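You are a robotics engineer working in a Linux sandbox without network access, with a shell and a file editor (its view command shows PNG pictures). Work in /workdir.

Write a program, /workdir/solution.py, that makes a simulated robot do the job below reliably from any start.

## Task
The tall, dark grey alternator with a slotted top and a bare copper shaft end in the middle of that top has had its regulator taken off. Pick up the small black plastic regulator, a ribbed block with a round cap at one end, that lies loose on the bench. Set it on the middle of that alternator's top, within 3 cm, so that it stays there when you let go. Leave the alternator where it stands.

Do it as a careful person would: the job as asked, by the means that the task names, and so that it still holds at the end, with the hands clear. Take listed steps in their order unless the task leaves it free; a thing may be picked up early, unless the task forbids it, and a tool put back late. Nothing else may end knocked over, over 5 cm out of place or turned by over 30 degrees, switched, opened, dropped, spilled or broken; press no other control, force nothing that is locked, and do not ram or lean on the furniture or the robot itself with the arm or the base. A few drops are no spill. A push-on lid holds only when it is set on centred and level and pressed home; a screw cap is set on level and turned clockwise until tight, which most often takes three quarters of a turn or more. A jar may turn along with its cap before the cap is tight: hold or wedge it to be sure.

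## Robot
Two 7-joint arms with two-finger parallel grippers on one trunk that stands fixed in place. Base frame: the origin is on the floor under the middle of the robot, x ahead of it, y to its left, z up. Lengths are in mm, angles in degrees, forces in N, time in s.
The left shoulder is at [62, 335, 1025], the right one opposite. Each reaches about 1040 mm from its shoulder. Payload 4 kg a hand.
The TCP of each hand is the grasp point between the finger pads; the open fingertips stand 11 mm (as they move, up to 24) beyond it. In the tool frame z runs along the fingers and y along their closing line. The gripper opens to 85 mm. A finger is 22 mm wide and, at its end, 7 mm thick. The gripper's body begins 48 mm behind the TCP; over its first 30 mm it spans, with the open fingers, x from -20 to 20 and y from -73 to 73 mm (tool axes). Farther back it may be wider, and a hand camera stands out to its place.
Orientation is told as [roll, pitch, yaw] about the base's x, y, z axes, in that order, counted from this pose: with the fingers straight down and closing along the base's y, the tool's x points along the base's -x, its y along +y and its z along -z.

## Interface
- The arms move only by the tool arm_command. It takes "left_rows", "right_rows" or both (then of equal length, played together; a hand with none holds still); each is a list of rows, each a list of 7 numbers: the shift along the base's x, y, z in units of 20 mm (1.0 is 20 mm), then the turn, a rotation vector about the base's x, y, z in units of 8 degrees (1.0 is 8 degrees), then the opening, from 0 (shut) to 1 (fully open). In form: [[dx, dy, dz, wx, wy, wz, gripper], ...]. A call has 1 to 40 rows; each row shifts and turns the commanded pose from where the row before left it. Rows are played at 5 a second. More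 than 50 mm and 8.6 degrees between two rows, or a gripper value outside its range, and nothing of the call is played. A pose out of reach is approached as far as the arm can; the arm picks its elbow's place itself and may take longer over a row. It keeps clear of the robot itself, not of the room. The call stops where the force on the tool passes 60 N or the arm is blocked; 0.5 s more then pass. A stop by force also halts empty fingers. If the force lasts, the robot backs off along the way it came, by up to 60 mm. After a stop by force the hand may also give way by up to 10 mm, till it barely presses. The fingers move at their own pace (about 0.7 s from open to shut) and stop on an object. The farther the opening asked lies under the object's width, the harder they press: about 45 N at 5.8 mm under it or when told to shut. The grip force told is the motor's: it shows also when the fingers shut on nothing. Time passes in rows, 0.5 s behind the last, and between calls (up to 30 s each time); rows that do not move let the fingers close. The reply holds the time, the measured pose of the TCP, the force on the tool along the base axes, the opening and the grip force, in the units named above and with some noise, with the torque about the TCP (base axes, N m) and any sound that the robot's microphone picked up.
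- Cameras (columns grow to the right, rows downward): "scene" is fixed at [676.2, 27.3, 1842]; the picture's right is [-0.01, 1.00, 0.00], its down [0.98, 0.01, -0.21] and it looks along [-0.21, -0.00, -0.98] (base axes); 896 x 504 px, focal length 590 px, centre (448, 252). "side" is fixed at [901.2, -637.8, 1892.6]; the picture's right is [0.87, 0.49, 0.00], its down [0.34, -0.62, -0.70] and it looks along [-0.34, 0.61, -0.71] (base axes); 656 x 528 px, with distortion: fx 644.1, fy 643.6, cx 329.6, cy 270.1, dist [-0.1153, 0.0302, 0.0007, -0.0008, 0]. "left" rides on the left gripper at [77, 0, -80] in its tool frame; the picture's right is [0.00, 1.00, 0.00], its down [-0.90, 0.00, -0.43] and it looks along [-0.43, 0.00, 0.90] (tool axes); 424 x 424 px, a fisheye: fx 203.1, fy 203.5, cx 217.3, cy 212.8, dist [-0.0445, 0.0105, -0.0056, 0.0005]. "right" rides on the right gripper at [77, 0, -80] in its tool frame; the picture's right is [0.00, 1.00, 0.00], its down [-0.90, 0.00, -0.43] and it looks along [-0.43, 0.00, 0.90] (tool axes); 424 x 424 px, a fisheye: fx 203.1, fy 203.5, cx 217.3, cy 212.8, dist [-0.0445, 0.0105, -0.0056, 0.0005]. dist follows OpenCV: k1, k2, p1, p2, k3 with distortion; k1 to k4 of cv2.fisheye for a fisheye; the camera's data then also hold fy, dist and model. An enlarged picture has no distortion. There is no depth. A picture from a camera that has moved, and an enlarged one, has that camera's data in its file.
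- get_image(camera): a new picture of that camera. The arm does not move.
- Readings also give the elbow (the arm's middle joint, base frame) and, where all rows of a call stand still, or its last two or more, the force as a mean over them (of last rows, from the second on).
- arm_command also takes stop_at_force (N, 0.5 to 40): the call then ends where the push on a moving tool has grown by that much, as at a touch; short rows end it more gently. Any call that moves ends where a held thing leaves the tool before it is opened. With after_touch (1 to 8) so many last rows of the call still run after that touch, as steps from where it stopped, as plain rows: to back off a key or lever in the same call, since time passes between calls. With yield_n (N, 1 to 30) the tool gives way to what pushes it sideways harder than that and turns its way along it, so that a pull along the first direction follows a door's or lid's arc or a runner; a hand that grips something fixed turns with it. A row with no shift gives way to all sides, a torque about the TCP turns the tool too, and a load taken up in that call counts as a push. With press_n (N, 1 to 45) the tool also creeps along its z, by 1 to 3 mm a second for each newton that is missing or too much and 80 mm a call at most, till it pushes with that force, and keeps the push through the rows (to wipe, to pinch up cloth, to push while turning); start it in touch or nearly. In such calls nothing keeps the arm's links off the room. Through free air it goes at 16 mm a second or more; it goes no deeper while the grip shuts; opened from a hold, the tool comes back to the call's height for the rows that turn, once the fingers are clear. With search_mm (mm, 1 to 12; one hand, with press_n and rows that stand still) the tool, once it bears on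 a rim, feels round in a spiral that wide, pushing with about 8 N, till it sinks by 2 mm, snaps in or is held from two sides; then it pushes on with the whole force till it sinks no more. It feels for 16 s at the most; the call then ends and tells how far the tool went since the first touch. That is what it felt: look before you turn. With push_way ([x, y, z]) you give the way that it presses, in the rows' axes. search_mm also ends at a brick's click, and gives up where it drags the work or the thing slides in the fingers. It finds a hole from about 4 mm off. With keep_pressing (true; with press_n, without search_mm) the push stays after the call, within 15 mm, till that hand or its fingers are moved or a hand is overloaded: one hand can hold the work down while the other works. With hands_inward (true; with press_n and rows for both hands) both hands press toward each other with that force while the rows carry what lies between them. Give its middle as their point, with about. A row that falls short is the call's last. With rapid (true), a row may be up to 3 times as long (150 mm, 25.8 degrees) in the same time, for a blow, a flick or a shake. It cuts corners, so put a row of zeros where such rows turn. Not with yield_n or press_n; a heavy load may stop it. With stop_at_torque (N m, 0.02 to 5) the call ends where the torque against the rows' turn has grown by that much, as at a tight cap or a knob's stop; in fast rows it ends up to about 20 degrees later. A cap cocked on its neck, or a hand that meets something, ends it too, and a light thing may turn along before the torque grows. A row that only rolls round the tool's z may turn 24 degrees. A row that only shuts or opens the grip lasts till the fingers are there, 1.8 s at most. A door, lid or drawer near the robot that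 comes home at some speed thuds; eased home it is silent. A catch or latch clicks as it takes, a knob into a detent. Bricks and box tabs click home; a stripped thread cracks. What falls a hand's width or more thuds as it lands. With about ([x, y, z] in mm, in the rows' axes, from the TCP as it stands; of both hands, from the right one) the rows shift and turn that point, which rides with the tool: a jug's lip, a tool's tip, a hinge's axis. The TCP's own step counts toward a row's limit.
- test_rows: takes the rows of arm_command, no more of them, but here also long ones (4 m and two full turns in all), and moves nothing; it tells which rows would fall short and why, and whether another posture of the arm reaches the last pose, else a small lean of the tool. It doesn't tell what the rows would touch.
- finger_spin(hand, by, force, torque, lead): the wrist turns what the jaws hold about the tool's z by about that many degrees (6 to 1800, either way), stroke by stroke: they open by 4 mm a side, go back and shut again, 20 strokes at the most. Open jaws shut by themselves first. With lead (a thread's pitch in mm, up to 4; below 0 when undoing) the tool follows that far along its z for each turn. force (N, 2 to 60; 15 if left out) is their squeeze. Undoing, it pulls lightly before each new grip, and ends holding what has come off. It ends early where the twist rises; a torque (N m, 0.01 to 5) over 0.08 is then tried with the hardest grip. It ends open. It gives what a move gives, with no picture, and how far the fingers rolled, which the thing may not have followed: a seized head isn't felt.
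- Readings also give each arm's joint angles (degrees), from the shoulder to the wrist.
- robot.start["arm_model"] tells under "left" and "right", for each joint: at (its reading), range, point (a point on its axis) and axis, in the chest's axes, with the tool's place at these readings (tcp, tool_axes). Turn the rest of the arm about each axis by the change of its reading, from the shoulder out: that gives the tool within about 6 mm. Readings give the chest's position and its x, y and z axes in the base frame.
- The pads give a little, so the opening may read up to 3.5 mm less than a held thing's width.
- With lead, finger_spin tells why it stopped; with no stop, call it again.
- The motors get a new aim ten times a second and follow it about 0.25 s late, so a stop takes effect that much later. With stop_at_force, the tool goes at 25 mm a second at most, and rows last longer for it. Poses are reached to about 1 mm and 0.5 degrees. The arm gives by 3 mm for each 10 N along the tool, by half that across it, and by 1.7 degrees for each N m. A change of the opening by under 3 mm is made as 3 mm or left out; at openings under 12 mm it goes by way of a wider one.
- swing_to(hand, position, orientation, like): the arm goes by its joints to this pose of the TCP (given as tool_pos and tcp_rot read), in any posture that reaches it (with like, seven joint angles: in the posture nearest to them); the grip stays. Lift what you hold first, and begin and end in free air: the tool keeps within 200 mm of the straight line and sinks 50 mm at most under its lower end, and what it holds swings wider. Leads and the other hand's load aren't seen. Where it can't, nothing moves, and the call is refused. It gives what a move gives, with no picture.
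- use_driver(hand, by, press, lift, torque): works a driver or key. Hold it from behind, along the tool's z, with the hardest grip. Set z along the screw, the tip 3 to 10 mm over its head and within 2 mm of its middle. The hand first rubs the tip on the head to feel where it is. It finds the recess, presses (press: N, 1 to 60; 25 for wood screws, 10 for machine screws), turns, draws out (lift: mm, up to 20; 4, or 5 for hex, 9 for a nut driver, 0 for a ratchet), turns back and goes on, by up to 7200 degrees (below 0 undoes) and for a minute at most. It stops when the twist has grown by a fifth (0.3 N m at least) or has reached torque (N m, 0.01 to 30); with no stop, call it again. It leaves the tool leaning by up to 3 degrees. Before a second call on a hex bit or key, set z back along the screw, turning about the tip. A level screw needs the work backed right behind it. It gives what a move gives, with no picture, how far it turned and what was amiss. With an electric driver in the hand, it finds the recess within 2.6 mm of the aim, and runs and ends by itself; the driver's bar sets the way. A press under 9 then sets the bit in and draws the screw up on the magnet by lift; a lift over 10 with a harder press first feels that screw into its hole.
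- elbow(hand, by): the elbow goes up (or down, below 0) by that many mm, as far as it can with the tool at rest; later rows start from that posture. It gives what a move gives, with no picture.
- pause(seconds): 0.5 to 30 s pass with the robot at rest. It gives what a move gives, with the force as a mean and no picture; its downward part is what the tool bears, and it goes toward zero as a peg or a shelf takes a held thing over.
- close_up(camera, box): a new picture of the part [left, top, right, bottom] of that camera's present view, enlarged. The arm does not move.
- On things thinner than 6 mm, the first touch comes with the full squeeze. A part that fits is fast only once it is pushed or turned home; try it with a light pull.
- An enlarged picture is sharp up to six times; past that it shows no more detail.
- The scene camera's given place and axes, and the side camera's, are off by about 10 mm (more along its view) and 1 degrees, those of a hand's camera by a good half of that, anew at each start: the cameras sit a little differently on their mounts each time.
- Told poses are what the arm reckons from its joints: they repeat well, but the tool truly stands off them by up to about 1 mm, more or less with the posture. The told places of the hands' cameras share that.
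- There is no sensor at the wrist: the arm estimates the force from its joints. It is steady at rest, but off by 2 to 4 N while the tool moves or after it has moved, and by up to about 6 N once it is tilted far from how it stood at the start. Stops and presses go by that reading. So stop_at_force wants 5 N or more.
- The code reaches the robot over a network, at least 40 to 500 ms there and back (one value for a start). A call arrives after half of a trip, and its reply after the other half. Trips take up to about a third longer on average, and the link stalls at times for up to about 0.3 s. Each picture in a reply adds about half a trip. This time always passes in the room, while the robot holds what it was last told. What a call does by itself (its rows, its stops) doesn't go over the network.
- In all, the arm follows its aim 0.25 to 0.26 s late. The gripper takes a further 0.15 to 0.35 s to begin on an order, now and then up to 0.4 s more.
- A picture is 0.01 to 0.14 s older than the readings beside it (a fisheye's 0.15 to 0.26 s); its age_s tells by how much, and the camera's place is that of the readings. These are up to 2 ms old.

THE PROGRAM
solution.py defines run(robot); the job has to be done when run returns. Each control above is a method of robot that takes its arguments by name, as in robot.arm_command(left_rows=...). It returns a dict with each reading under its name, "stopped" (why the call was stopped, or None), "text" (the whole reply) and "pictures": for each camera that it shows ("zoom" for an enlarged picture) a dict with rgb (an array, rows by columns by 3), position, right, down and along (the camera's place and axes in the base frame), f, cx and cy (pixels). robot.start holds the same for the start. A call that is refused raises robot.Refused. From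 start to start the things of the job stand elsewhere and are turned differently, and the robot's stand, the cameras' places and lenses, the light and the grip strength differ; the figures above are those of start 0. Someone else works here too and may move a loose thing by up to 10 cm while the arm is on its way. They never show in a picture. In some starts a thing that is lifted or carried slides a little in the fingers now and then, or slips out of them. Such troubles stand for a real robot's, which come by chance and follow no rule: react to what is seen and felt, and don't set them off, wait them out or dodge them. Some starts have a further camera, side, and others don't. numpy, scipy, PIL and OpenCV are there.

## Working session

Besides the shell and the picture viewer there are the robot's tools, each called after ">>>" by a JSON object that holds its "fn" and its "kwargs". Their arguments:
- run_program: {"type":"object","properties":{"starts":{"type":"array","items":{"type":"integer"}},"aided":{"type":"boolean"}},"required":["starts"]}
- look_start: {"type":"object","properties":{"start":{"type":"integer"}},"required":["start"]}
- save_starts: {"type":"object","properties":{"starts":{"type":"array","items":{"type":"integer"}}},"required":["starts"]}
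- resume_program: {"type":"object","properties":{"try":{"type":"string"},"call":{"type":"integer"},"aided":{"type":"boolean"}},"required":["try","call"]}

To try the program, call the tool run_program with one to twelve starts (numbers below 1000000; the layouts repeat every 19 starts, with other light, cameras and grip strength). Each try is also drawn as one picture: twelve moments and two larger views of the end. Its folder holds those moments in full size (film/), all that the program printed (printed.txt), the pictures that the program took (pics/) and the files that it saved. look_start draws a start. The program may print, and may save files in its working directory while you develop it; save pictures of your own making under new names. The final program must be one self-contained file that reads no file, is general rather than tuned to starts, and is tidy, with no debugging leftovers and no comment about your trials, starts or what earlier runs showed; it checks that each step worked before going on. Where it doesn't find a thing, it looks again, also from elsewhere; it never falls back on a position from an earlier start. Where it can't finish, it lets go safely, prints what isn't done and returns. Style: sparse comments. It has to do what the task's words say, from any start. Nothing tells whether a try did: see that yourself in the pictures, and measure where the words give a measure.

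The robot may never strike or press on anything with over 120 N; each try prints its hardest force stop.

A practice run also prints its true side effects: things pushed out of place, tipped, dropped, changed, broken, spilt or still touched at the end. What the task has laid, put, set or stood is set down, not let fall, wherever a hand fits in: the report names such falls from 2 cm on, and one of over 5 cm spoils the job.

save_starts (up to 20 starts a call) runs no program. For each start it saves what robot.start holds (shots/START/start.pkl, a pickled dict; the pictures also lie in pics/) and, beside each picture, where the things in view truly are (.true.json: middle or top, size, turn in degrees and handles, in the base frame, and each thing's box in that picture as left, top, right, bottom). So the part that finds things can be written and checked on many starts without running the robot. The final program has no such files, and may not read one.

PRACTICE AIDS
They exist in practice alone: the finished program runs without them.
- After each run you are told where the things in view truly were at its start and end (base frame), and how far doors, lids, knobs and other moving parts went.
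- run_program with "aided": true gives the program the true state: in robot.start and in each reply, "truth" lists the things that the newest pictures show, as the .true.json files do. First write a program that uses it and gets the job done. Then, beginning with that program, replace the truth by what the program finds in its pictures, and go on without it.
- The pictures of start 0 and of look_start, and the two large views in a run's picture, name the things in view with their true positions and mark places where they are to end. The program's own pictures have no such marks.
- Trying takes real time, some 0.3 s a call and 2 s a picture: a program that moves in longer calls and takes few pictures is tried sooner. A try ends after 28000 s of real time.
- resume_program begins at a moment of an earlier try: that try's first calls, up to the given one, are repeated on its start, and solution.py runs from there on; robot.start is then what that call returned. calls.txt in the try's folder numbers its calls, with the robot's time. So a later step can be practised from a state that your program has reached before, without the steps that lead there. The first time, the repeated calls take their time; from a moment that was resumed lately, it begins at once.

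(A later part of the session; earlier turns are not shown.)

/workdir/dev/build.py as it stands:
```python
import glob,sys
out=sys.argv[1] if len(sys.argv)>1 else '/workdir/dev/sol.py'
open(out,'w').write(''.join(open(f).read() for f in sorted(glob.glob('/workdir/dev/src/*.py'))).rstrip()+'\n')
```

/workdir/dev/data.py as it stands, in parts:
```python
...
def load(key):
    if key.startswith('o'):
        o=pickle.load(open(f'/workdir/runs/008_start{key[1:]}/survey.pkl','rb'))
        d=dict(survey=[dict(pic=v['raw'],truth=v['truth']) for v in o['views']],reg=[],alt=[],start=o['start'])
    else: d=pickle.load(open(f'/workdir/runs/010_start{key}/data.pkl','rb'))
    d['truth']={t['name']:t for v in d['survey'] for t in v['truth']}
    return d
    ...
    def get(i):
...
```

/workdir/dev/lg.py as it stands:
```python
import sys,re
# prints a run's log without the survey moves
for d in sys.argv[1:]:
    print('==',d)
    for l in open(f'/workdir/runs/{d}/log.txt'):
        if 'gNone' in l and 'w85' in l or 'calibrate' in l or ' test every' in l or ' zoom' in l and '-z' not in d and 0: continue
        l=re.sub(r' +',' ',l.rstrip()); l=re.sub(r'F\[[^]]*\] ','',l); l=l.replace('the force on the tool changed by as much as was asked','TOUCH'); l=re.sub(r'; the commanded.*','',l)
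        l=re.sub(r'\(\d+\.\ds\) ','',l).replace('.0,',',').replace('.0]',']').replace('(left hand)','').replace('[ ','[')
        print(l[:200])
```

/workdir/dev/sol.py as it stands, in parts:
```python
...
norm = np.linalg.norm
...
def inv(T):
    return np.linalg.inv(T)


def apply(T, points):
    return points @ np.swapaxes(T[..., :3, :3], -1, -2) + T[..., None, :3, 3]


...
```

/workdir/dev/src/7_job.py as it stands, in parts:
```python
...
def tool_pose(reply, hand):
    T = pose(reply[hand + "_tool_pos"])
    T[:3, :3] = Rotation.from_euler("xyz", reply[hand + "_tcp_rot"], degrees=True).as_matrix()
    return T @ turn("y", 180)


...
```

```bash
cd /workdir; python3 dev/lg.py 020_start14 | cut -c1-170 | tail -42
```

```text
 route 35 poses left -5.2
#48 104.7s 6rows gNone [669.2 126.4 1234.4] lean 25 az 181 low q567 [5, 93, 101] w64.3 | reg [879, 138, 894] yaw 180.0 tilt 0
#49 110.5s 15rows g15 [745. 182.1 1151.4] lean 25 az 149 flip q567 [-14, 84, 86] w64.3 | reg [879, 138, 894] yaw 180.0 tilt 0
#50 118.2s 15rows g15 [834.4 193.2 1006.3] lean 33 az 130 flip q567 [-26, 72, 70] w64.3 | reg [879, 138, 894] yaw 180.0 tilt 0
#51 121.2s 5rows g15 [856.8 184.8 951.5] lean 38 az 124 flip q567 [-31, 68, 64] w64.3 | reg [879, 138, 894] yaw 180.0 tilt 0
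#53 zoom | reg [879, 138, 894] yaw 180.0 tilt 0
 fit_regulator #53 1v score 1.84 err [1.7 1.1 0.8] tilt 0/0 yaw 180/180.0
 fit_regulator #53 3v score 1.58 err [1.9 -0.6 -0.1] tilt 0/0 yaw 180/180.0
#54 127.9s 4rows g10 [875.1 156.4 908.3] lean 38 az 124 flip q567 [-31, 68, 61] w64.3 | reg [879, 138, 894] yaw 180.0 tilt 0
#56 zoom | reg [879, 138, 894] yaw 180.0 tilt 0
 fit_regulator #56 1v score 2.02 err [1.4 1.8 0.6] tilt 0/0 yaw -180/180.0
 fit_regulator #56 3v score 1.66 err [1.5 1.2 0.5] tilt 0/0 yaw -180/180.0
#57 133.6s 6rows gNone [875.1 156.9 908.8] lean 38 az 124 flip q567 [-31, 68, 61] w42.0 | reg [879, 137, 894] yaw -180.0 tilt 0
#58 134.6s 1rows g15 [875. 157.3 916. ] lean 38 az 124 flip q567 [-31, 68, 61] w42.5 | reg [878, 138, 894] yaw -178.0 tilt 0
 seat [715.2 -100.5 1051.8] lean 38 az 167 flip
 route 66 poses left 0.1
#59 143.3s 15rows g15 [811. 164.2 1027.1] lean 35 az 129 flip q567 [-30, 66, 54] w42.0 | reg [816, 147, 1005] yaw -172.0 tilt 3
#60 147.8s 15rows g15 [727.3 118.8 1055.7] lean 32 az 146 flip q567 [-23, 52, 32] w42.0 | reg [735, 105, 1033] yaw -156.0 tilt 6
#61 152.3s 15rows g15 [646.2 74.2 1084.4] lean 35 az 164 flip q567 [-8, 41, -2] w41.5 | reg [659, 64, 1062] yaw -138.0 tilt 6
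#62 159.0s 15rows g15 [678.4 -40.2 1084.7] lean 38 az 167 flip q567 [-6, 47, -19] w41.5 | reg [692, -50, 1064] yaw -133.0 tilt 3
#63 162.4s 6rows g15 [715.6 -99.7 1080.4] lean 38 az 167 flip q567 [-8, 56, -22] w41.5 | reg [729, -110, 1059] yaw -133.0 tilt 3
#65 zoom | reg [729, -111, 1059] yaw -133.0 tilt 3
 fit_held #65 scores 0.58 0.78 sight 0.92 err [1.3 0.5 1. ] tilt 2/3 yaw -133/-133.0
#67 zoom | reg [729, -111, 1059] yaw -133.0 tilt 3
 search alt score 0.58 [727.1 -108.2 1025.3] rpy [-0. -0. 12.6]
 seat [717. -98.7 1058.4] lean 40 az 164 flip
#68 170.2s 1rows g8 [716.8 -98.4 1070. ] lean 40 az 164 flip q567 [-8, 48, -17] w41.5 | reg [731, -110, 1050] yaw -137.0 tilt 1
#69 172.8s 10rows g5 [716.9 -98.6 1057.7] lean 40 az 164 flip q567 [-7, 46, -17] w41.5 | reg [731, -110, 1037] yaw -137.0 tilt 1 stopped in row 10 : TOUCH
#71 zoom | reg [731, -110, 1037] yaw -137.0 tilt 1
 fit_held #71 scores 0.56 0.83 sight 0.92 err [1.2 0.8 -0. ] tilt 1/1 yaw -137/-137.0
 balanced True
#72 179.3s 6rows gNone [717. -98.6 1057.7] lean 40 az 165 flip q567 [-7, 47, -17] w55.9 | reg [731, -109, 1037] yaw -137.0 tilt 0
#73 182.1s 3rows g15 [683.5 -88.9 1099.8] lean 40 az 165 flip q567 [-5, 49, -18] w55.9 | reg [731, -109, 1037] yaw -137.0 tilt 0
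#75 zoom | reg [731, -109, 1037] yaw -137.0 tilt 0
 fit_regulator #75 1v score 1.68 err [1.1 -0.1 -0.8] tilt 2/0 yaw -137/-137.0
 fit_regulator #75 1v score 1.68 err [1.1 -0.1 -0.8] tilt 2/0 yaw -137/-137.0
 route 14 poses left 34.9
#76 191.1s 14rows g15 [629. -28.7 1211.9] lean 32 az 150 flip q567 [-11, 74, 3] w55.9 | reg [731, -109, 1037] yaw -137.0 tilt 0
#78 zoom | reg [731, -109, 1037] yaw -137.0 tilt 0
 fit_regulator #78 1v score 1.77 err [1.5 -1. -1.5] tilt 2/0 yaw -137/-137.0
 fit_regulator #78 2v score 1.64 err [0.9 -0.3 0. ] tilt 2/0 yaw -137/-137.0
>> Done: the regulator rests on the alternator, 5 mm from the middle.
```

View /workdir/runs/020_start14/film.png

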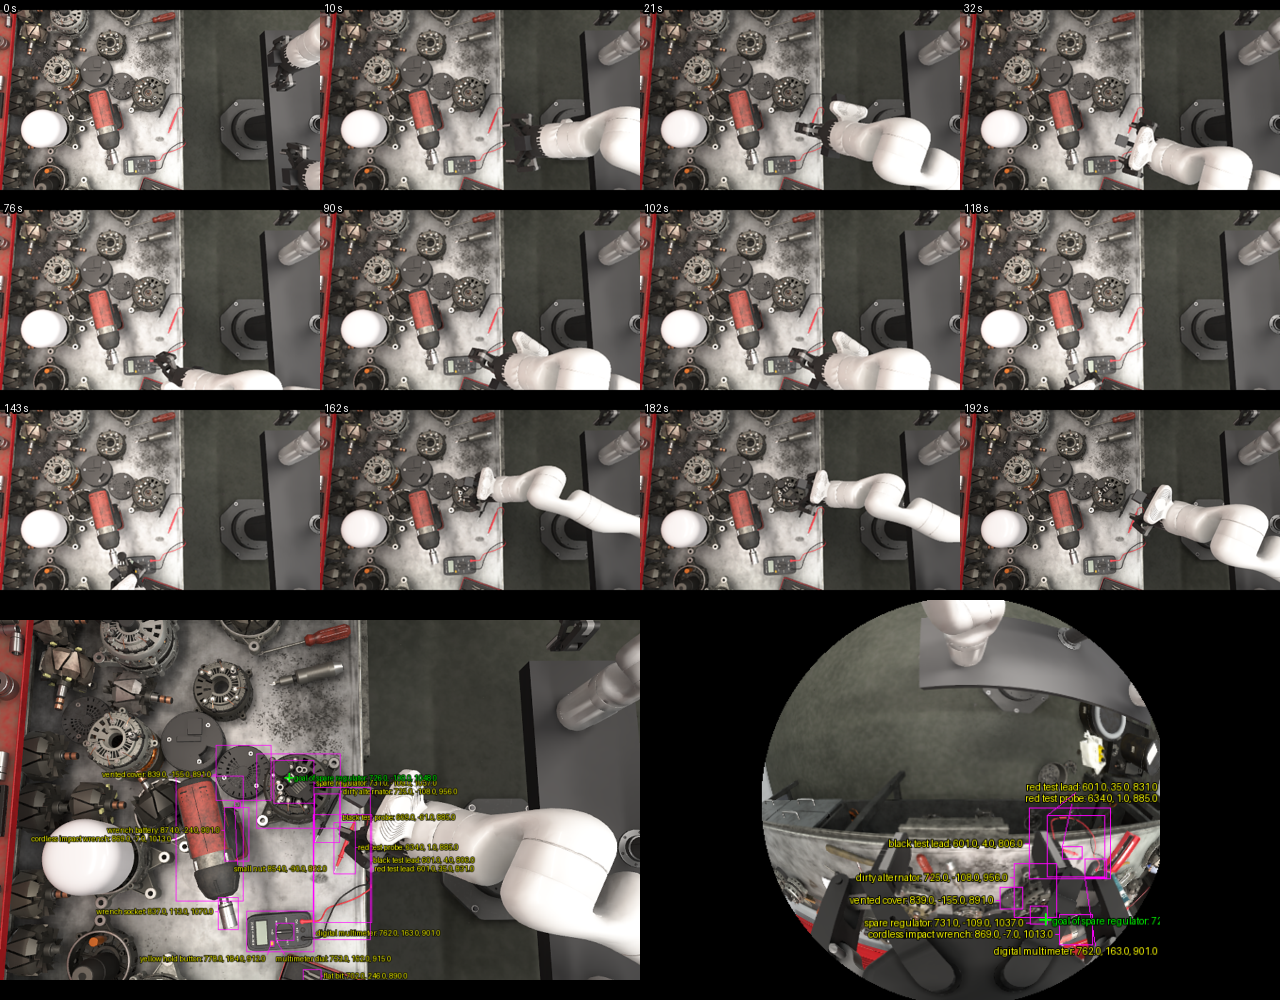

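>>> {"fn": "run_program", "kwargs": {"starts": [18,5,16,17,19,27], "aided": true}}

```text
start 18: the program ran to its end; ended at 662 s after 254 calls; force stops 0; side effects: none; picture: runs/021_start18/film.png
truly, at the start (base frame, mm): spare regulator middle [766.0, 129.0, 894.0], turned 89.0 degrees; dirty alternator middle [625.0, -58.0, 956.0], turned -78.0 degrees; red test probe middle [534.0, 51.0, 885.0], turned -22.0 degrees; red test lead middle [501.0, 85.0, 831.0]; cross bit middle [563.0, 310.0, 890.0], turned -103.0 degrees; black test probe middle [569.0, -11.0, 885.0], turned -26.0 degrees; wrench socket middle [737.0, 163.0, 1070.0], turned to 0.0 degrees (shut 0.0, open 360.0); cross bit middle [563.0, 324.0, 890.0], turned -105.0 degrees; red tool tin middle [571.0, 312.0, 892.0], turned -19.0 degrees; multimeter dial middle [653.0, 212.0, 915.0], turned to 0.0 degrees (shut -100.0, open 100.0); flat bit middle [602.0, 296.0, 890.0], turned -114.0 degrees; black test lead middle [501.0, 54.0, 806.0]; flat bit middle [601.0, 307.0, 890.0], turned -117.0 degrees; digital multimeter middle [662.0, 213.0, 901.0], turned -86.0 degrees; red tin lid middle [591.0, 369.0, 892.0], turned to 180.0 degrees (shut 0.0, open 180.0); hand impact driver middle [609.0, -314.0, 895.0], turned -75.0 degrees
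truly, at the end (base frame, mm): spare regulator middle [626.0, -59.0, 1037.0], turned 67.0 degrees; dirty alternator middle [625.0, -58.0, 956.0], turned -78.0 degrees; cordless impact wrench middle [769.0, 43.0, 1013.0], turned 105.0 degrees; wrench socket middle [737.0, 163.0, 1070.0], turned to 0.0 degrees (shut 0.0, open 360.0); black test probe middle [569.0, -11.0, 885.0], turned -26.0 degrees; battery release button middle [761.0, 74.0, 914.0], slid to -0.0 (shut 0.0, open 2.0); vented cover middle [739.0, -105.0, 891.0], turned -82.0 degrees; wrench battery middle [774.0, 26.0, 901.0], turned 105.0 degrees; red test probe middle [531.0, 53.0, 886.0], turned -22.0 degrees; small nut middle [754.0, -40.0, 882.0], turned -90.0 degrees; claw rotor middle [901.0, -43.0, 944.0], turned -120.0 degrees; multimeter dial middle [653.0, 212.0, 915.0], turned to 0.0 degrees (shut -100.0, open 100.0); red screwdriver middle [615.0, -391.0, 893.0], turned -74.0 degrees; plain cover middle [842.0, -166.0, 898.0], turned -89.0 degrees; front housing middle [878.0, -15.0, 900.0], turned -90.0 degrees; digital multimeter middle [662.0, 213.0, 901.0], turned -86.0 degrees
truly, parts that move: wrench socket turns from 0 (shut) to 360 (open) degrees: 0 at the start, 0 to 0 on the way, 0 at the end; multimeter dial turns from -100 (shut) to 100 (open) degrees: 0 at the start, 0 to 0 on the way, 0 at the end; red tin lid turns from 0 (shut) to 180 (open) degrees: 180 at the start, 180 to 180 on the way, 180 at the end; wrench trigger slides from 0 (shut) to 7 (open) mm: -0 at the start, -0 to -0 on the way, -0 at the end; battery release button slides from 0 (shut) to 2 (open) mm: -0 at the start, -0 to -0 on the way, -0 at the end; red spray button slides from 0 (shut) to 2 (open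) mm: -0 at the start, -0 to -0 on the way, -0 at the end; wrench direction switch slides from -3 (shut) to 3 (open) mm: -3 at the start, -3 to -3 on the way, -3 at the end
Not yet: the regulator had to be set down for a new grasp.
Not yet: the hand was stopped on its way.
Done: the regulator rests on the alternator, 1 mm from the middle.

start 5: the program ran to its end; ended at 209 s after 78 calls; force stops 0; side effects: none; picture: runs/021_start5/film.png
truly, at the start (base frame, mm): spare regulator middle [744.0, 110.0, 894.0], turned -162.0 degrees; dirty alternator middle [725.0, -58.0, 956.0], turned -78.0 degrees; red test probe middle [634.0, 51.0, 885.0], turned -22.0 degrees; black test probe middle [669.0, -11.0, 885.0], turned -26.0 degrees
truly, at the end (base frame, mm): spare regulator middle [731.0, -57.0, 1037.0], turned -84.0 degrees; dirty alternator middle [725.0, -58.0, 956.0], turned -78.0 degrees; cordless impact wrench middle [869.0, 43.0, 1013.0], turned 105.0 degrees; wrench trigger middle [866.0, 54.0, 1020.0], slid to -0.0 (shut 0.0, open 7.0); wrench socket middle [837.0, 163.0, 1070.0], turned to 0.0 degrees (shut 0.0, open 360.0); black test probe middle [669.0, -11.0, 885.0], turned -26.0 degrees; red test probe middle [634.0, 51.0, 885.0], turned -22.0 degrees; vented cover middle [839.0, -105.0, 891.0], turned -82.0 degrees; small nut middle [854.0, -40.0, 882.0], turned -90.0 degrees; red test lead middle [601.0, 85.0, 831.0]; wrench battery middle [874.0, 26.0, 901.0], turned 105.0 degrees; multimeter dial middle [753.0, 212.0, 915.0], turned to 0.0 degrees (shut -100.0, open 100.0); black test lead middle [601.0, 54.0, 806.0]; digital multimeter middle [762.0, 213.0, 901.0], turned -86.0 degrees; hand impact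 driver middle [709.0, -314.0, 895.0], turned -75.0 degrees
truly, parts that move: wrench socket turns from 0 (shut) to 360 (open) degrees: 0 at the start, 0 to 0 on the way, 0 at the end; multimeter dial turns from -100 (shut) to 100 (open) degrees: 0 at the start, 0 to 0 on the way, 0 at the end; wrench trigger slides from 0 (shut) to 7 (open) mm: -0 at the start, -0 to -0 on the way, -0 at the end; red spray button slides from 0 (shut) to 2 (open) mm: -0 at the start, -0 to -0 on the way, -0 at the end; red tin lid turns from 0 (shut) to 180 (open) degrees: 180 at the start, 180 to 180 on the way, 180 at the end; battery release button slides from 0 (shut) to 2 (open) mm: -0 at the start, -0 to -0 on the way, -0 at the end
Done: the regulator rests on the alternator, 6 mm from the middle.

start 16: the program ran to its end; ended at 189 s after 79 calls; force stops 0; side effects: none; picture: runs/021_start16/film.png
truly, at the start (base frame, mm): spare regulator middle [709.0, 107.0, 894.0], turned -74.0 degrees; dirty alternator middle [675.0, -58.0, 956.0], turned -78.0 degrees; red test probe middle [584.0, 51.0, 885.0], turned -22.0 degrees; red test lead middle [551.0, 85.0, 831.0]; cross bit middle [613.0, 310.0, 890.0], turned -103.0 degrees; black test probe middle [619.0, -11.0, 885.0], turned -26.0 degrees; cross bit middle [613.0, 324.0, 890.0], turned -105.0 degrees; red tool tin middle [621.0, 312.0, 892.0], turned -19.0 degrees; hand impact driver middle [659.0, -314.0, 895.0], turned -75.0 degrees; flat bit middle [652.0, 296.0, 890.0], turned -114.0 degrees; black test lead middle [551.0, 54.0, 806.0]
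truly, at the end (base frame, mm): spare regulator middle [681.0, -58.0, 1037.0], turned -83.0 degrees; dirty alternator middle [675.0, -58.0, 956.0], turned -78.0 degrees; cordless impact wrench middle [819.0, 43.0, 1013.0], turned 105.0 degrees; wrench socket middle [787.0, 163.0, 1070.0], turned to 0.0 degrees (shut 0.0, open 360.0); black test probe middle [619.0, -11.0, 885.0], turned -26.0 degrees; red test probe middle [584.0, 51.0, 885.0], turned -22.0 degrees; vented cover middle [789.0, -105.0, 891.0], turned -82.0 degrees; battery release button middle [811.0, 74.0, 914.0], slid to -0.0 (shut 0.0, open 2.0); wrench battery middle [824.0, 26.0, 901.0], turned 105.0 degrees; small nut middle [804.0, -40.0, 882.0], turned -90.0 degrees; multimeter dial middle [703.0, 212.0, 915.0], turned to 0.0 degrees (shut -100.0, open 100.0); red test lead middle [551.0, 85.0, 831.0]; digital multimeter middle [712.0, 213.0, 901.0], turned -86.0 degrees; claw rotor middle [951.0, -43.0, 944.0], turned -120.0 degrees; black test lead middle [551.0, 54.0, 806.0]; red screwdriver middle [665.0, -391.0, 893.0], turned -74.0 degrees
truly, parts that move: wrench socket turns from 0 (shut) to 360 (open) degrees: 0 at the start, 0 to 0 on the way, 0 at the end; battery release button slides from 0 (shut) to 2 (open) mm: -0 at the start, -0 to -0 on the way, -0 at the end; multimeter dial turns from -100 (shut) to 100 (open) degrees: 0 at the start, 0 to 0 on the way, 0 at the end; red spray button slides from 0 (shut) to 2 (open) mm: -0 at the start, -0 to -0 on the way, -0 at the end; red tin lid turns from 0 (shut) to 180 (open) degrees: 180 at the start, 180 to 180 on the way, 180 at the end
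Done: the regulator rests on the alternator, 6 mm from the middle.

start 17: the program ran to its end; ended at 192 s after 76 calls; force stops 0; side effects: none; picture: runs/021_start17/film.png
truly, at the start (base frame, mm): spare regulator middle [708.0, 111.0, 894.0], turned -105.0 degrees; dirty alternator middle [675.0, -58.0, 956.0], turned -78.0 degrees; red test probe middle [584.0, 51.0, 885.0], turned -22.0 degrees; black test probe middle [619.0, -11.0, 885.0], turned -26.0 degrees; red test lead middle [551.0, 85.0, 831.0]; cross bit middle [613.0, 310.0, 890.0], turned -103.0 degrees; cross bit middle [613.0, 324.0, 890.0], turned -105.0 degrees; red tool tin middle [621.0, 312.0, 892.0], turned -19.0 degrees; flat bit middle [652.0, 296.0, 890.0], turned -114.0 degrees
truly, at the end (base frame, mm): spare regulator middle [680.0, -57.0, 1037.0], turned -85.0 degrees; dirty alternator middle [675.0, -58.0, 956.0], turned -78.0 degrees; cordless impact wrench middle [819.0, 43.0, 1013.0], turned 105.0 degrees; wrench trigger middle [816.0, 54.0, 1020.0], slid to -0.0 (shut 0.0, open 7.0); wrench socket middle [787.0, 163.0, 1070.0], turned to 0.0 degrees (shut 0.0, open 360.0); black test probe middle [619.0, -11.0, 885.0], turned -26.0 degrees; red test probe middle [584.0, 51.0, 885.0], turned -22.0 degrees; vented cover middle [789.0, -105.0, 891.0], turned -82.0 degrees; battery release button middle [811.0, 74.0, 914.0], slid to -0.0 (shut 0.0, open 2.0); wrench battery middle [824.0, 26.0, 901.0], turned 105.0 degrees; small nut middle [804.0, -40.0, 882.0], turned -90.0 degrees; multimeter dial middle [703.0, 212.0, 915.0], turned to 0.0 degrees (shut -100.0, open 100.0); red test lead middle [551.0, 85.0, 831.0]; digital multimeter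 middle [712.0, 213.0, 901.0], turned -86.0 degrees; yellow hold button middle [728.0, 234.0, 912.0], slid to -0.0 (shut 0.0, open 2.0); claw rotor middle [951.0, -43.0, 944.0], turned -120.0 degrees
truly, parts that move: wrench socket turns from 0 (shut) to 360 (open) degrees: 0 at the start, 0 to 0 on the way, 0 at the end; battery release button slides from 0 (shut) to 2 (open) mm: -0 at the start, -0 to -0 on the way, -0 at the end; multimeter dial turns from -100 (shut) to 100 (open) degrees: 0 at the start, 0 to 0 on the way, 0 at the end; yellow hold button slides from 0 (shut) to 2 (open) mm: -0 at the start, -0 to -0 on the way, -0 at the end; red spray button slides from 0 (shut) to 2 (open) mm: -0 at the start, -0 to -0 on the way, -0 at the end; wrench trigger slides from 0 (shut) to 7 (open) mm: -0 at the start, -0 to -0 on the way, -0 at the end; red tin lid turns from 0 (shut) to 180 (open) degrees: 180 at the start, 180 to 180 on the way, 180 at the end
Done: the regulator rests on the alternator, 5 mm from the middle.

start 19: the program ran to its end; ended at 220 s after 90 calls; force stops 0; side effects: none; picture: runs/021_start19/film.png
truly, at the start (base frame, mm): spare regulator middle [724.0, 144.0, 894.0], turned 9.0 degrees; dirty alternator middle [675.0, -8.0, 956.0], turned -78.0 degrees; black test probe middle [619.0, 39.0, 885.0], turned -26.0 degrees; red test probe middle [584.0, 101.0, 885.0], turned -22.0 degrees
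truly, at the end (base frame, mm): spare regulator middle [678.0, -7.0, 1037.0], turned 55.0 degrees; dirty alternator middle [675.0, -8.0, 956.0], turned -78.0 degrees; cordless impact wrench middle [820.0, 93.0, 1013.0], turned 105.0 degrees; wrench socket middle [787.0, 213.0, 1070.0], turned to 0.0 degrees (shut 0.0, open 360.0); black test probe middle [619.0, 39.0, 885.0], turned -26.0 degrees; red test probe middle [584.0, 101.0, 885.0], turned -22.0 degrees; vented cover middle [789.0, -55.0, 891.0], turned -82.0 degrees; small nut middle [804.0, 10.0, 882.0], turned -90.0 degrees; wrench battery middle [824.0, 76.0, 901.0], turned 105.0 degrees; hand impact driver middle [659.0, -264.0, 895.0], turned -75.0 degrees; rear housing middle [835.0, -228.0, 917.0], turned 98.0 degrees; plain cover middle [893.0, -116.0, 898.0], turned -89.0 degrees; claw rotor middle [951.0, 7.0, 944.0], turned -120.0 degrees; red screwdriver middle [665.0, -341.0, 893.0], turned -74.0 degrees; multimeter dial middle [703.0, 262.0, 915.0], turned to 0.0 degrees (shut -100.0, open 100.0); red test lead middle [552.0, 135.0, 831.0]
truly, parts that move: wrench trigger slides from 0 (shut) to 7 (open) mm: -0 at the start, -0 to -0 on the way, -0 at the end; wrench socket turns from 0 (shut) to 360 (open) degrees: 0 at the start, 0 to 0 on the way, 0 at the end; multimeter dial turns from -100 (shut) to 100 (open) degrees: 0 at the start, 0 to 0 on the way, 0 at the end; yellow hold button slides from 0 (shut) to 2 (open) mm: -0 at the start, -0 to -0 on the way, -0 at the end; red spray button slides from 0 (shut) to 2 (open) mm: -0 at the start, -0 to -0 on the way, -0 at the end; red tin lid turns from 0 (shut) to 180 (open) degrees: 180 at the start, 180 to 180 on the way, 180 at the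 end; battery release button slides from 0 (shut) to 2 (open) mm: -0 at the start, -0 to -0 on the way, -0 at the end
Done: the regulator rests on the alternator, 2 mm from the middle.

start 27: the program ran to its end; ended at 202 s after 79 calls; force stops 0; side effects: none; picture: runs/021_start27/film.png
truly, at the start (base frame, mm): spare regulator middle [661.0, 76.0, 894.0], turned -86.0 degrees; dirty alternator middle [625.0, -108.0, 956.0], turned -78.0 degrees; red test probe middle [534.0, 1.0, 885.0], turned -22.0 degrees; cross bit middle [563.0, 260.0, 890.0], turned -103.0 degrees; cross bit middle [563.0, 274.0, 890.0], turned -105.0 degrees; red tool tin middle [571.0, 262.0, 892.0], turned -19.0 degrees; black test probe middle [569.0, -61.0, 885.0], turned -26.0 degrees; red test lead middle [501.0, 35.0, 831.0]; flat bit middle [602.0, 246.0, 890.0], turned -114.0 degrees; flat bit middle [601.0, 257.0, 890.0], turned -117.0 degrees; multimeter dial middle [653.0, 162.0, 915.0], turned to 0.0 degrees (shut -100.0, open 100.0); wrench socket middle [737.0, 113.0, 1070.0], turned to 0.0 degrees (shut 0.0, open 360.0); red tin lid middle [591.0, 319.0, 892.0], turned to 180.0 degrees (shut 0.0, open 180.0); digital multimeter middle [662.0, 163.0, 901.0], turned -86.0 degrees; yellow hold button middle [678.0, 184.0, 912.0], slid to -0.0 (shut 0.0, open 2.0); black test lead middle [501.0, 4.0, 806.0]
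truly, at the end (base frame, mm): spare regulator middle [630.0, -108.0, 1037.0], turned -83.0 degrees; dirty alternator middle [625.0, -108.0, 956.0], turned -78.0 degrees; cordless impact wrench middle [769.0, -7.0, 1013.0], turned 105.0 degrees; wrench socket middle [737.0, 113.0, 1070.0], turned to 0.0 degrees (shut 0.0, open 360.0); battery release button middle [761.0, 24.0, 914.0], slid to -0.0 (shut 0.0, open 2.0); black test probe middle [569.0, -61.0, 885.0], turned -26.0 degrees; red test probe middle [534.0, 1.0, 885.0], turned -22.0 degrees; wrench battery middle [774.0, -24.0, 901.0], turned 105.0 degrees; multimeter dial middle [653.0, 162.0, 915.0], turned to 0.0 degrees (shut -100.0, open 100.0); small nut middle [754.0, -90.0, 882.0], turned -90.0 degrees; vented cover middle [739.0, -155.0, 891.0], turned -82.0 degrees; yellow hold button middle [678.0, 184.0, 912.0], slid to -0.0 (shut 0.0, open 2.0); digital multimeter middle [662.0, 163.0, 901.0], turned -86.0 degrees; claw rotor middle [901.0, -93.0, 944.0], turned -120.0 degrees; red spray button middle [727.0, 334.0, 1079.0], slid to -0.0 (shut 0.0, open 2.0); big LED bulb middle [979.0, 22.0, 996.0], turned -90.0 degrees
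truly, parts that move: multimeter dial turns from -100 (shut) to 100 (open) degrees: 0 at the start, 0 to 0 on the way, 0 at the end; wrench socket turns from 0 (shut) to 360 (open) degrees: 0 at the start, 0 to 0 on the way, 0 at the end; red tin lid turns from 0 (shut) to 180 (open) degrees: 180 at the start, 180 to 180 on the way, 180 at the end; yellow hold button slides from 0 (shut) to 2 (open) mm: -0 at the start, -0 to -0 on the way, -0 at the end; wrench trigger slides from 0 (shut) to 7 (open) mm: -0 at the start, -0 to -0 on the way, -0 at the end; battery release button slides from 0 (shut) to 2 (open) mm: -0 at the start, -0 to -0 on the way, -0 at the end; red spray button slides from 0 (shut) to 2 (open) mm: -0 at the start, -0 to -0 on the way, -0 at the end
Done: the regulator rests on the alternator, 5 mm from the middle.
```

```bash
cd /workdir; python3 dev/lg.py 021_start18 | grep -v -e ' zoom' -e 'route' -e '3v' -e '2v' | cut -c1-175 | sed -n '8,200p'
```

```text
#44 94.3s 15rows g15 [646.9 216.1 1217.7] lean 30 az 174 low q567 [4, 71, 139] w85.2 | reg [766, 129, 894] yaw 89.0 tilt 0
#45 97.2s 7rows g15 [638. 273.5 1212. ] lean 33 az 172 low q567 [0, 65, 163] w85.2 | reg [766, 129, 894] yaw 89.0 tilt 0
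#46 98.1s 1rows g15 [637. 270.5 1211.7] lean 33 az 173 low q567 [0, 64, 162] w85.2 | reg [766, 129, 894] yaw 89.0 tilt 0
 identify 2 views score 0.82 [765.4 128.9 894.6] tilt 1 true [[766, 129, 894], 89, 0]
 picks 4
 w29 [721.6 126. 912.5] lean 61 az 193 flip roll -141 slack 2.0
 w29 [721.8 125.8 913.2] lean 62 az 193 flip roll -140 slack 2.2
 w29 [728.6 130.1 916.3] lean 38 az 178 low roll 130 slack 2.4
#50 116.2s 6rows gNone [637. 270.4 1211.8] lean 33 az 173 low q567 [1, 64, 162] w51.1 | reg [766, 129, 894] yaw 89.0 tilt 0
#51 119.9s 15rows g15 [638.4 246.6 1174.3] lean 33 az 183 low q567 [8, 58, 128] w51.1 | reg [766, 129, 894] yaw 89.0 tilt 0
#52 123.6s 15rows g15 [640.1 222.9 1136.8] lean 36 az 192 low q567 [18, 52, 90] w51.1 | reg [766, 129, 894] yaw 89.0 tilt 0
#53 127.2s 15rows g15 [641.4 199.9 1100.8] lean 40 az 197 low q567 [27, 46, 52] w51.1 | reg [766, 129, 894] yaw 89.0 tilt 0
#54 130.9s 15rows g15 [644.1 175.7 1063.3] lean 45 az 200 flip q567 [36, 38, 14] w51.1 | reg [766, 129, 894] yaw 89.0 tilt 0
#55 134.6s 15rows g15 [644.9 153.1 1025.6] lean 50 az 199 flip q567 [39, 27, -22] w51.1 | reg [766, 129, 894] yaw 89.0 tilt 0
#56 138.2s 15rows g15 [648.7 139. 1001.2] lean 56 az 198 flip q567 [34, 15, -50] w51.1 | reg [766, 129, 894] yaw 89.0 tilt 0
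#57 elbow 48 -> [194, 159.7, 1384.9]
#58 144.8s 15rows g15 [661. 129.5 972.7] lean 60 az 194 flip q567 [94, 28, -130] w51.1 | reg [766, 129, 894] yaw 89.0 tilt 0
#59 147.0s 4rows g15 [674.8 114.9 939.5] lean 61 az 193 flip q567 [101, 30, -146] w51.1 | reg [766, 129, 894] yaw 89.0 tilt 0
 fit_regulator #61 1v score 2.00 err [-0.3 -0.8 -0.8] tilt 1/0 yaw 89/89.0
#62 153.4s 4rows g10 [722.3 125.1 910.7] lean 61 az 194 flip q567 [106, 27, -149] w51.1 | reg [766, 129, 894] yaw 89.0 tilt 0
 fit_regulator #64 1v score 2.19 err [-0.9 -0.9 -0.6] tilt 1/0 yaw 89/89.0
#65 159.5s 6rows gNone [722.2 125.2 910.9] lean 61 az 194 flip q567 [106, 27, -150] w28.3 | reg [766, 129, 894] yaw 89.0 tilt 0
#66 160.5s 1rows g15 [721.7 124.7 918.6] lean 61 az 194 flip q567 [104, 26, -147] w28.3 | reg [766, 128, 901] yaw 89.0 tilt 0
 seat [584.3 -45.1 1057.3] lean 61 az 174 flip
#67 169.8s 15rows g15 [607.1 92.1 1031.9] lean 60 az 187 flip q567 [89, 32, -126] w27.6 | reg [650, 89, 998] yaw 80.0 tilt 1
#68 177.5s 15rows g15 [585. -45.1 1084.9] lean 61 az 174 flip q567 [76, 32, -104] w27.6 | reg [626, -58, 1051] yaw 66.0 tilt 1
 fit_held #70 scores 0.38 0.75 sight 0.83 err [-6.8 1.5 7.1] tilt 13/1 yaw 66/66.0
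 search alt score 0.49 [624.1 -59.2 1025.1] rpy [-0. -0. 12.]
 seat [584.3 -61.8 1057.2] lean 73 az 196 flip
#73 187.9s 11rows g15 [583.5 -62.4 1085.9] lean 73 az 196 flip q567 [68, 60, -119] w27.6 | reg [633, -57, 1062] yaw 90.0 tilt 11
 fit_held #75 scores 0.27 0.77 sight 0.92 err [-3.3 -1.9 3.3] tilt 8/11 yaw 90/90.0
 seat [585. -44.1 1065.6] lean 65 az 173 flip
#78 197.6s 9rows g15 [585.3 -43.4 1094.1] lean 65 az 173 flip q567 [87, 32, -116] w27.6 | reg [628, -57, 1061] yaw 65.0 tilt 1
 fit_held #80 scores 0.61 0.79 sight 0.92 err [-1.3 -0.7 0.3] tilt 2/1 yaw 65/65.0
 seat [580.3 -59.3 1069.2] lean 68 az 193 flip
#83 206.7s 8rows g15 [580.9 -59.3 1097.1] lean 67 az 193 flip q567 [66, 56, -109] w27.6 | reg [627, -58, 1066] yaw 85.0 tilt 1
 fit_held #85 scores 0.55 0.87 sight 0.92 err [-0.9 -0.6 -0.2] tilt 2/1 yaw 85/85.0
 seat [581. -59.3 1072.2] lean 66 az 193 flip
#88 214.0s 1rows g8 [581.1 -59.7 1083.9] lean 66 az 193 flip q567 [64, 56, -107] w27.6 | reg [626, -58, 1051] yaw 85.0 tilt 1
#89 216.6s 10rows g5 [580.5 -59.4 1068.6] lean 66 az 193 flip q567 [65, 55, -111] w27.6 | reg [626, -57, 1037] yaw 85.0 tilt 1
 fit_held #91 scores 0.45 0.88 sight 0.92 err [-0.9 -0.8 -0.7] tilt 5/3 yaw 85/85.0
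#92 222.4s 2rows g15 [580.7 -59. 1097.3] lean 65 az 193 flip q567 [63, 57, -106] w27.6 | reg [627, -57, 1067] yaw 85.0 tilt 3
#93 223.3s 1rows g15 [580.4 -60.2 1100.1] lean 66 az 193 flip q567 [63, 57, -105] w27.6 | reg [626, -58, 1069] yaw 85.0 tilt 3
 fit_held #95 scores 0.52 0.88 sight 0.92 err [-0.3 -1.1 -0.7] tilt 4/3 yaw 85/85.0
 seat [583.8 -47.4 1073.4] lean 62 az 178 flip
#98 231.6s 6rows g15 [583.5 -47. 1101.5] lean 62 az 178 flip q567 [72, 38, -101] w27.6 | reg [626, -57, 1067] yaw 69.0 tilt 2
 fit_held #100 scores 0.58 0.88 sight 0.92 err [-0.9 -0.9 -1. ] tilt 1/2 yaw 69/69.0
 search alt score 0.37 [624.2 -59.4 1025.1] rpy [-0. -0. 11.7]
 seat [584.1 -47.4 1074.5] lean 61 az 178 flip
 righting [570.8 89.6 932.4] lean 60 az 208 flip merit 1 tilt 1
#103 247.1s 15rows g15 [557. 69.9 1045.9] lean 60 az 204 flip q567 [62, 54, -113] w27.6 | reg [598, 79, 1010] yaw 96.0 tilt 4
#104 251.5s 8rows g15 [570.7 90.1 960.2] lean 60 az 208 flip q567 [65, 48, -126] w27.6 | reg [611, 102, 925] yaw 100.0 tilt 3
#105 255.1s 15rows g5 [571.2 89.5 930.7] lean 60 az 208 flip q567 [66, 46, -131] w27.6 | reg [612, 102, 896] yaw 100.0 tilt 3
#106 256.6s 3rows g5 [570.6 89. 927.9] lean 60 az 208 flip q567 [67, 46, -132] w27.6 | reg [612, 102, 894] yaw 100.0 tilt 1 stopped in row 3 : TOUCH
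#107 258.9s 6rows gNone [570.5 89. 927.9] lean 60 az 208 flip q567 [67, 46, -132] w41.5 | reg [612, 102, 894] yaw 100.0 tilt 0
#108 261.7s 3rows g15 [528.3 66.5 954.9] lean 60 az 208 flip q567 [62, 52, -129] w41.5 | reg [612, 102, 894] yaw 100.0 tilt 0
>> Not yet: the regulator had to be set down for a new grasp.
#109 269.9s 15rows g15 [528.7 57.4 1003.2] lean 53 az 209 flip q567 [55, 60, -82] w41.5 | reg [612, 102, 894] yaw 100.0 tilt 0
#110 273.5s 15rows g15 [536.5 49.1 1024.1] lean 47 az 208 flip q567 [50, 63, -40] w41.5 | reg [612, 102, 894] yaw 100.0 tilt 0
#111 277.2s 15rows g15 [546.5 39.1 1046.3] lean 40 az 206 low q567 [45, 66, 3] w41.5 | reg [612, 102, 894] yaw 100.0 tilt 0
#112 280.9s 15rows g15 [555.3 31.4 1067.4] lean 34 az 200 low q567 [40, 67, 44] w41.5 | reg [612, 102, 894] yaw 100.0 tilt 0
#113 284.5s 15rows g15 [565.5 21.4 1088.9] lean 30 az 189 low q567 [37, 68, 83] w41.5 | reg [612, 102, 894] yaw 100.0 tilt 0
#114 289.9s 15rows g15 [599.4 -13.5 1166.4] lean 28 az 176 low q567 [35, 81, 127] w41.5 | reg [612, 102, 894] yaw 100.0 tilt 0
#115 293.4s 6rows g15 [624.2 -38.1 1226.6] lean 28 az 170 low q567 [37, 96, 150] w41.5 | reg [612, 102, 894] yaw 100.0 tilt 0
 find_alternator bench 881.9 [625.4 -58.4 1025. ] rpy [-0. -0. 11.9] true [625, -58, 956]
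 likely_places [610.2 101.5 891.2]/168 [478. 544.2 892.1]/168 [569.1 -299.2 890.2]/168 [477.5 448.4 892.7]/167
#152 366.6s 15rows g15 [623.6 199.1 1223.3] lean 20 az 179 flip q567 [3, 91, -38] w85.2 | reg [612, 102, 894] yaw 100.0 tilt 0
#153 370.2s 15rows g15 [622.4 192.4 1225.7] lean 20 az 181 flip q567 [9, 92, 18] w85.2 | reg [612, 102, 894] yaw 100.0 tilt 0
#154 373.9s 15rows g15 [621.9 187.6 1226.3] lean 20 az 179 low q567 [14, 92, 74] w85.2 | reg [612, 102, 894] yaw 100.0 tilt 0
#155 377.5s 15rows g15 [620.2 181.4 1222.1] lean 20 az 181 low q567 [20, 93, 129] w85.2 | reg [612, 102, 894] yaw 100.0 tilt 0
#156 379.6s 7rows g15 [620.2 180.1 1220.2] lean 20 az 180 low q567 [23, 92, 155] w85.2 | reg [612, 102, 894] yaw 100.0 tilt 0
#159 386.0s 15rows g15 [634.8 106.4 1212.2] lean 23 az 167 low q567 [18, 88, 105] w85.2 | reg [612, 102, 894] yaw 100.0 tilt 0
#160 388.9s 11rows g15 [645.8 54.5 1211.7] lean 24 az 160 flip q567 [15, 88, 70] w85.2 | reg [612, 102, 894] yaw 100.0 tilt 0
 identify 2 views score 0.81 [611.5 101.7 895.4] tilt 0 true [[612, 102, 894], 100, 0]
 picks 12
 w29 [584.4 97. 911.9] lean 17 az 189 flip roll -50 slack 15.3
 w29 [585.6 97.2 912.8] lean 17 az 188 flip roll -48 slack 15.3
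 w42 [625.9 104.3 909.8] lean 19 az 188 flip roll -45 slack 11.9
#164 419.2s 6rows gNone [645.7 54.6 1211.8] lean 25 az 160 flip q567 [15, 88, 70] w51.1 | reg [612, 102, 894] yaw 100.0 tilt 0
#165 423.5s 15rows g15 [619.3 66.9 1127.4] lean 20 az 169 flip q567 [11, 75, 22] w51.1 | reg [612, 102, 894] yaw 100.0 tilt 0
#166 429.0s 15rows g15 [582.3 85.2 1012. ] lean 18 az 183 flip q567 [11, 58, -26] w51.1 | reg [612, 102, 894] yaw 100.0 tilt 0
#167 431.9s 7rows g15 [568.3 94.2 963.9] lean 17 az 190 flip q567 [10, 52, -45] w51.1 | reg [612, 102, 894] yaw 100.0 tilt 0
 fit_regulator #169 1v score 2.10 err [-0.3 -1.4 0.8] tilt 0/0 yaw 100/100.0
#170 438.6s 4rows g10 [584.8 97.3 911.2] lean 17 az 190 flip q567 [10, 45, -45] w51.1 | reg [612, 102, 894] yaw 100.0 tilt 0
 fit_regulator #172 1v score 1.93 err [-0.5 -1.6 0.6] tilt 0/0 yaw 100/100.0
#173 445.3s 6rows gNone [584.5 97.1 911.6] lean 17 az 190 flip q567 [10, 45, -45] w28.8 | reg [612, 102, 894] yaw 100.0 tilt 0
#174 446.3s 1rows g15 [584.4 96.7 919. ] lean 17 az 190 flip q567 [10, 46, -45] w28.8 | reg [612, 101, 901] yaw 100.0 tilt 0
 seat [600.5 -47.6 1055.9] lean 17 az 162 flip
#175 450.8s 15rows g15 [587.4 93.7 978.2] lean 17 az 188 flip q567 [10, 55, -42] w0.0 | reg [594, 98, 894] yaw 92.0 tilt 0 stopped in row 6 : the held thing left the tool
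>> Not yet: the hand was stopped on its way.
#176 452.4s 5rows gNone [587.1 93.7 978.4] lean 17 az 188 flip q567 [10, 55, -42] w0.0 | reg [594, 98, 894] yaw 92.0 tilt 0
#177 461.2s 15rows g15 [593.9 26.2 1107.5] lean 20 az 181 flip q567 [16, 76, 7] w0.0 | reg [594, 98, 894] yaw 92.0 tilt 0
#178 464.9s 15rows g15 [598.4 15.3 1125. ] lean 23 az 176 low q567 [23, 76, 58] w0.0 | reg [594, 98, 894] yaw 92.0 tilt 0
#179 468.6s 15rows g15 [604.7 3.6 1140. ] lean 26 az 172 low q567 [30, 75, 110] w0.0 | reg [594, 98, 894] yaw 92.0 tilt 0
#180 473.1s 9rows g15 [623.7 -38.1 1224.4] lean 28 az 170 low q567 [38, 96, 149] w0.0 | reg [594, 98, 894] yaw 92.0 tilt 0
 find_alternator bench 881.6 [625.6 -58.1 1024.9] rpy [-0. -0. 11.9] true [625, -58, 956]
 likely_places [592.8 98. 891.1]/168 [480. 572.5 889.8]/167 [479.4 479.1 895.6]/167
#217 545.8s 15rows g15 [641.6 185.5 1227.7] lean 22 az 172 flip q567 [1, 90, -35] w85.2 | reg [594, 98, 894] yaw 92.0 tilt 0
#218 549.5s 15rows g15 [644. 139.5 1224.1] lean 23 az 167 flip q567 [7, 89, 17] w85.2 | reg [594, 98, 894] yaw 92.0 tilt 0
#219 553.2s 15rows g15 [647. 95.6 1220.9] lean 25 az 159 flip q567 [14, 86, 69] w85.2 | reg [594, 98, 894] yaw 92.0 tilt 0
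#220 554.1s 1rows g15 [646.1 93.3 1220.5] lean 25 az 160 flip q567 [15, 86, 72] w85.2 | reg [594, 98, 894] yaw 92.0 tilt 0
#223 560.0s 15rows g15 [664.8 125.8 1221.6] lean 29 az 160 flip q567 [6, 78, 21] w85.2 | reg [594, 98, 894] yaw 92.0 tilt 0
#224 561.8s 6rows g15 [665.5 130. 1222.2] lean 30 az 159 flip q567 [3, 75, 0] w85.2 | reg [594, 98, 894] yaw 92.0 tilt 0
 identify 2 views score 0.75 [593.6 98.4 895. ] tilt 0 true [[594, 98, 894], 92, 0]
 picks 12
 w29 [568.7 97.4 912.4] lean 17 az 183 flip roll -41 slack 12.1
 w29 [567.1 97.3 911.8] lean 18 az 183 flip roll -42 slack 10.6
 w29 [568.5 98. 912.8] lean 18 az 194 low roll 125 slack 16.6
#228 588.6s 6rows gNone [665.5 130.1 1222.3] lean 30 az 159 flip q567 [3, 75, 0] w51.1 | reg [594, 98, 894] yaw 92.0 tilt 0
#229 596.5s 15rows g15 [596.1 99.8 1062.4] lean 22 az 168 flip q567 [9, 57, -22] w51.1 | reg [594, 98, 894] yaw 92.0 tilt 0
#230 601.4s 9rows g15 [552.7 96.8 965.2] lean 18 az 183 flip q567 [13, 49, -40] w51.1 | reg [594, 98, 894] yaw 92.0 tilt 0
 fit_regulator #232 1v score 1.97 err [-0.6 -0.6 0.7] tilt 0/0 yaw 92/92.0
#233 608.4s 4rows g10 [568.6 98.1 911.5] lean 17 az 184 flip q567 [13, 42, -40] w51.1 | reg [594, 98, 894] yaw 92.0 tilt 0
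 fit_regulator #235 1v score 1.85 err [-0.6 -1. 0.5] tilt 0/0 yaw 92/92.0
#236 615.0s 6rows gNone [568.5 97.8 911.8] lean 17 az 184 flip q567 [13, 42, -40] w28.8 | reg [594, 99, 894] yaw 91.0 tilt 0
#237 616.0s 1rows g15 [568.6 97.7 919.7] lean 17 az 184 flip q567 [13, 44, -40] w28.8 | reg [594, 99, 902] yaw 91.0 tilt 0
 seat [603. -48. 1056.3] lean 17 az 162 flip
#238 625.2s 15rows g15 [556.3 41.9 1086.6] lean 17 az 184 flip q567 [12, 73, -40] w28.8 | reg [582, 42, 1067] yaw 90.0 tilt 4
#239 630.5s 10rows g15 [603.6 -47.9 1083.6] lean 17 az 162 flip q567 [10, 79, -22] w28.8 | reg [628, -57, 1064] yaw 70.0 tilt 4
 fit_held #241 scores 0.57 0.85 sight 1.00 err [-1.1 -1. -0.1] tilt 5/4 yaw 70/70.0
 search alt score 0.72 [624.6 -58.6 1026. ] rpy [-0. -0. 11.9]
 seat [601.1 -47.7 1056.9] lean 22 az 162 flip
#244 639.3s 1rows g8 [600.8 -47.8 1068.4] lean 22 az 162 flip q567 [15, 67, -26] w28.8 | reg [626, -58, 1049] yaw 67.0 tilt 3
#245 641.9s 10rows g5 [601.2 -48.1 1056.8] lean 22 az 162 flip q567 [15, 64, -27] w28.8 | reg [626, -59, 1037] yaw 67.0 tilt 2 stopped in row 10 : TOUCH
 fit_held #247 scores 0.61 0.87 sight 1.00 err [-1.2 -0.4 1.3] tilt 4/2 yaw 67/67.0
 balanced True
#248 649.0s 6rows gNone [601.2 -48.1 1056.8] lean 22 az 161 flip q567 [15, 64, -26] w43.2 | reg [626, -59, 1037] yaw 67.0 tilt 0
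#249 651.9s 3rows g15 [580.9 -41.7 1107.5] lean 23 az 161 flip q567 [14, 71, -26] w43.2 | reg [626, -59, 1037] yaw 67.0 tilt 0
 fit_regulator #251 1v score 1.66 err [-1.7 -0.2 0.7] tilt 1/0 yaw 67/67.0
 fit_regulator #251 1v score 1.65 err [-1.7 -0.2 0.5] tilt 1/0 yaw 67/67.0
#252 660.8s 11rows g15 [630.2 -28. 1211.5] lean 32 az 151 flip q567 [11, 74, -7] w43.2 | reg [626, -59, 1037] yaw 67.0 tilt 0
 fit_regulator #254 1v score 1.48 err [-1.6 0.2 -0.1] tilt 1/0 yaw 66/67.0
>> Done: the regulator rests on the alternator, 1 mm from the middle.
```

```bash
cd /workdir; cat > /tmp/t11.py <<'EOF'
import sys; sys.path.insert(0,'/workdir/dev')
from data import *
import glob
for run in sys.argv[1:]:
    try: d=pickle.load(open(f'/workdir/runs/{run}/data.pkl','rb'))
    except Exception: continue
    out=[]; last=None
    for n,(name,k,r) in enumerate(d['calls']):
        t=[t for t in r.get('truth',[]) if t['name']=='spare regulator']
        if name!='arm_command' or 'left_rows' not in k: continue
        hold=r['left_grasp_force']>8 and k['left_rows'][-1][6]==0
        if not hold: last=None; continue
        if not t: continue
        t=t[0]; T=tool_pose(r,'left'); p=apply(inv(T),np.array([t['centre']]))[0]
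        if last is None: out.append(f"\n   grasp w{r['left_grip_width']:.0f} f{r['left_grasp_force']:.0f} #{n+1}"); last=p; t0=r['clock']; continue
        if r['left_grip_width']<8:
            if last is not False: out.append(f"OUT #{n+1} z{T[2,3]:.0f}")
            last=False; continue
        if last is not False and norm(p-last)>3.5:
            out.append(f"#{n+1} +{r['clock']-t0:.0f}s z{T[2,3]:.0f} {(T[:3,:3]@(p-last)).round().astype(int)}"); last=p
    print(run,' '.join(out))
EOF
python3 /tmp/t11.py $(ls runs | grep -E '^0(13|15|18|20|21)')
```

```text
013_start1 
   grasp w42 f39 #46
013_start8 
   grasp w28 f19 #46 OUT #48 z1016
015_start10 
   grasp w28 f32 #47
015_start11 
   grasp w29 f28 #47
015_start2 
   grasp w28 f35 #93
015_start3 
   grasp w29 f36 #46 OUT #49 z955 
   grasp w28 f36 #98
015_start4 
   grasp w29 f21 #48
015_start5 
   grasp w29 f44 #47 #49 +15s z1082 [1 4 0] #59 +42s z1215 [ 1 -3 -1] #70 +55s z1213 [ 1  0 -4] #91 +125s z1089 [  1  -2 -10] #97 +147s z924 [0 1 7] #98 +149s z913 [ 0 -1  6]
015_start6 
   grasp w29 f46 #47
015_start9 
   grasp w29 f30 #46
018_start12 
   grasp w42 f31 #58
018_start13 
   grasp w28 f25 #58
018_start15 
   grasp w29 f22 #57
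018_start18 
   grasp w30 f27 #58 #115 +123s z1226 [-2 -3 -3] #128 +136s z1234 [ 1 -4  0] #137 +147s z1213 [ 4  1 -3] #140 +150s z1211 [-4  1 -2] #175 +259s z1112 [ 1  1 -5] #199 +302s z1244 [-2 -4 -2] #226 +371s z1129 [-1 -2 -3] #272 +448s z1222 [-3  1 -3] #285 +497s z1176 [ 0  3 -3]
018_start2 
   grasp w28 f35 #58
018_start5 
   grasp w42 f43 #58 
   grasp w28 f44 #126 
   grasp w42 f44 #201 
   grasp w42 f44 #266
020_start14 
   grasp w42 f23 #57 
   grasp w42 f23 #59
021_start16 
   grasp w42 f33 #60
021_start17 
   grasp w42 f28 #58
021_start18 
   grasp w28 f27 #65 #67 +10s z1032 [ -1  -2 -16] #81 +44s z1094 [-1  0 -3] #106 +97s z928 [2 1 4] 
   grasp w29 f26 #173 OUT #175 z978 
   grasp w29 f27 #236 #244 +24s z1068 [-1 -2 -4]
021_start19 
   grasp w28 f39 #60
021_start27 
   grasp w42 f27 #60
021_start5 
   grasp w42 f43 #57
```

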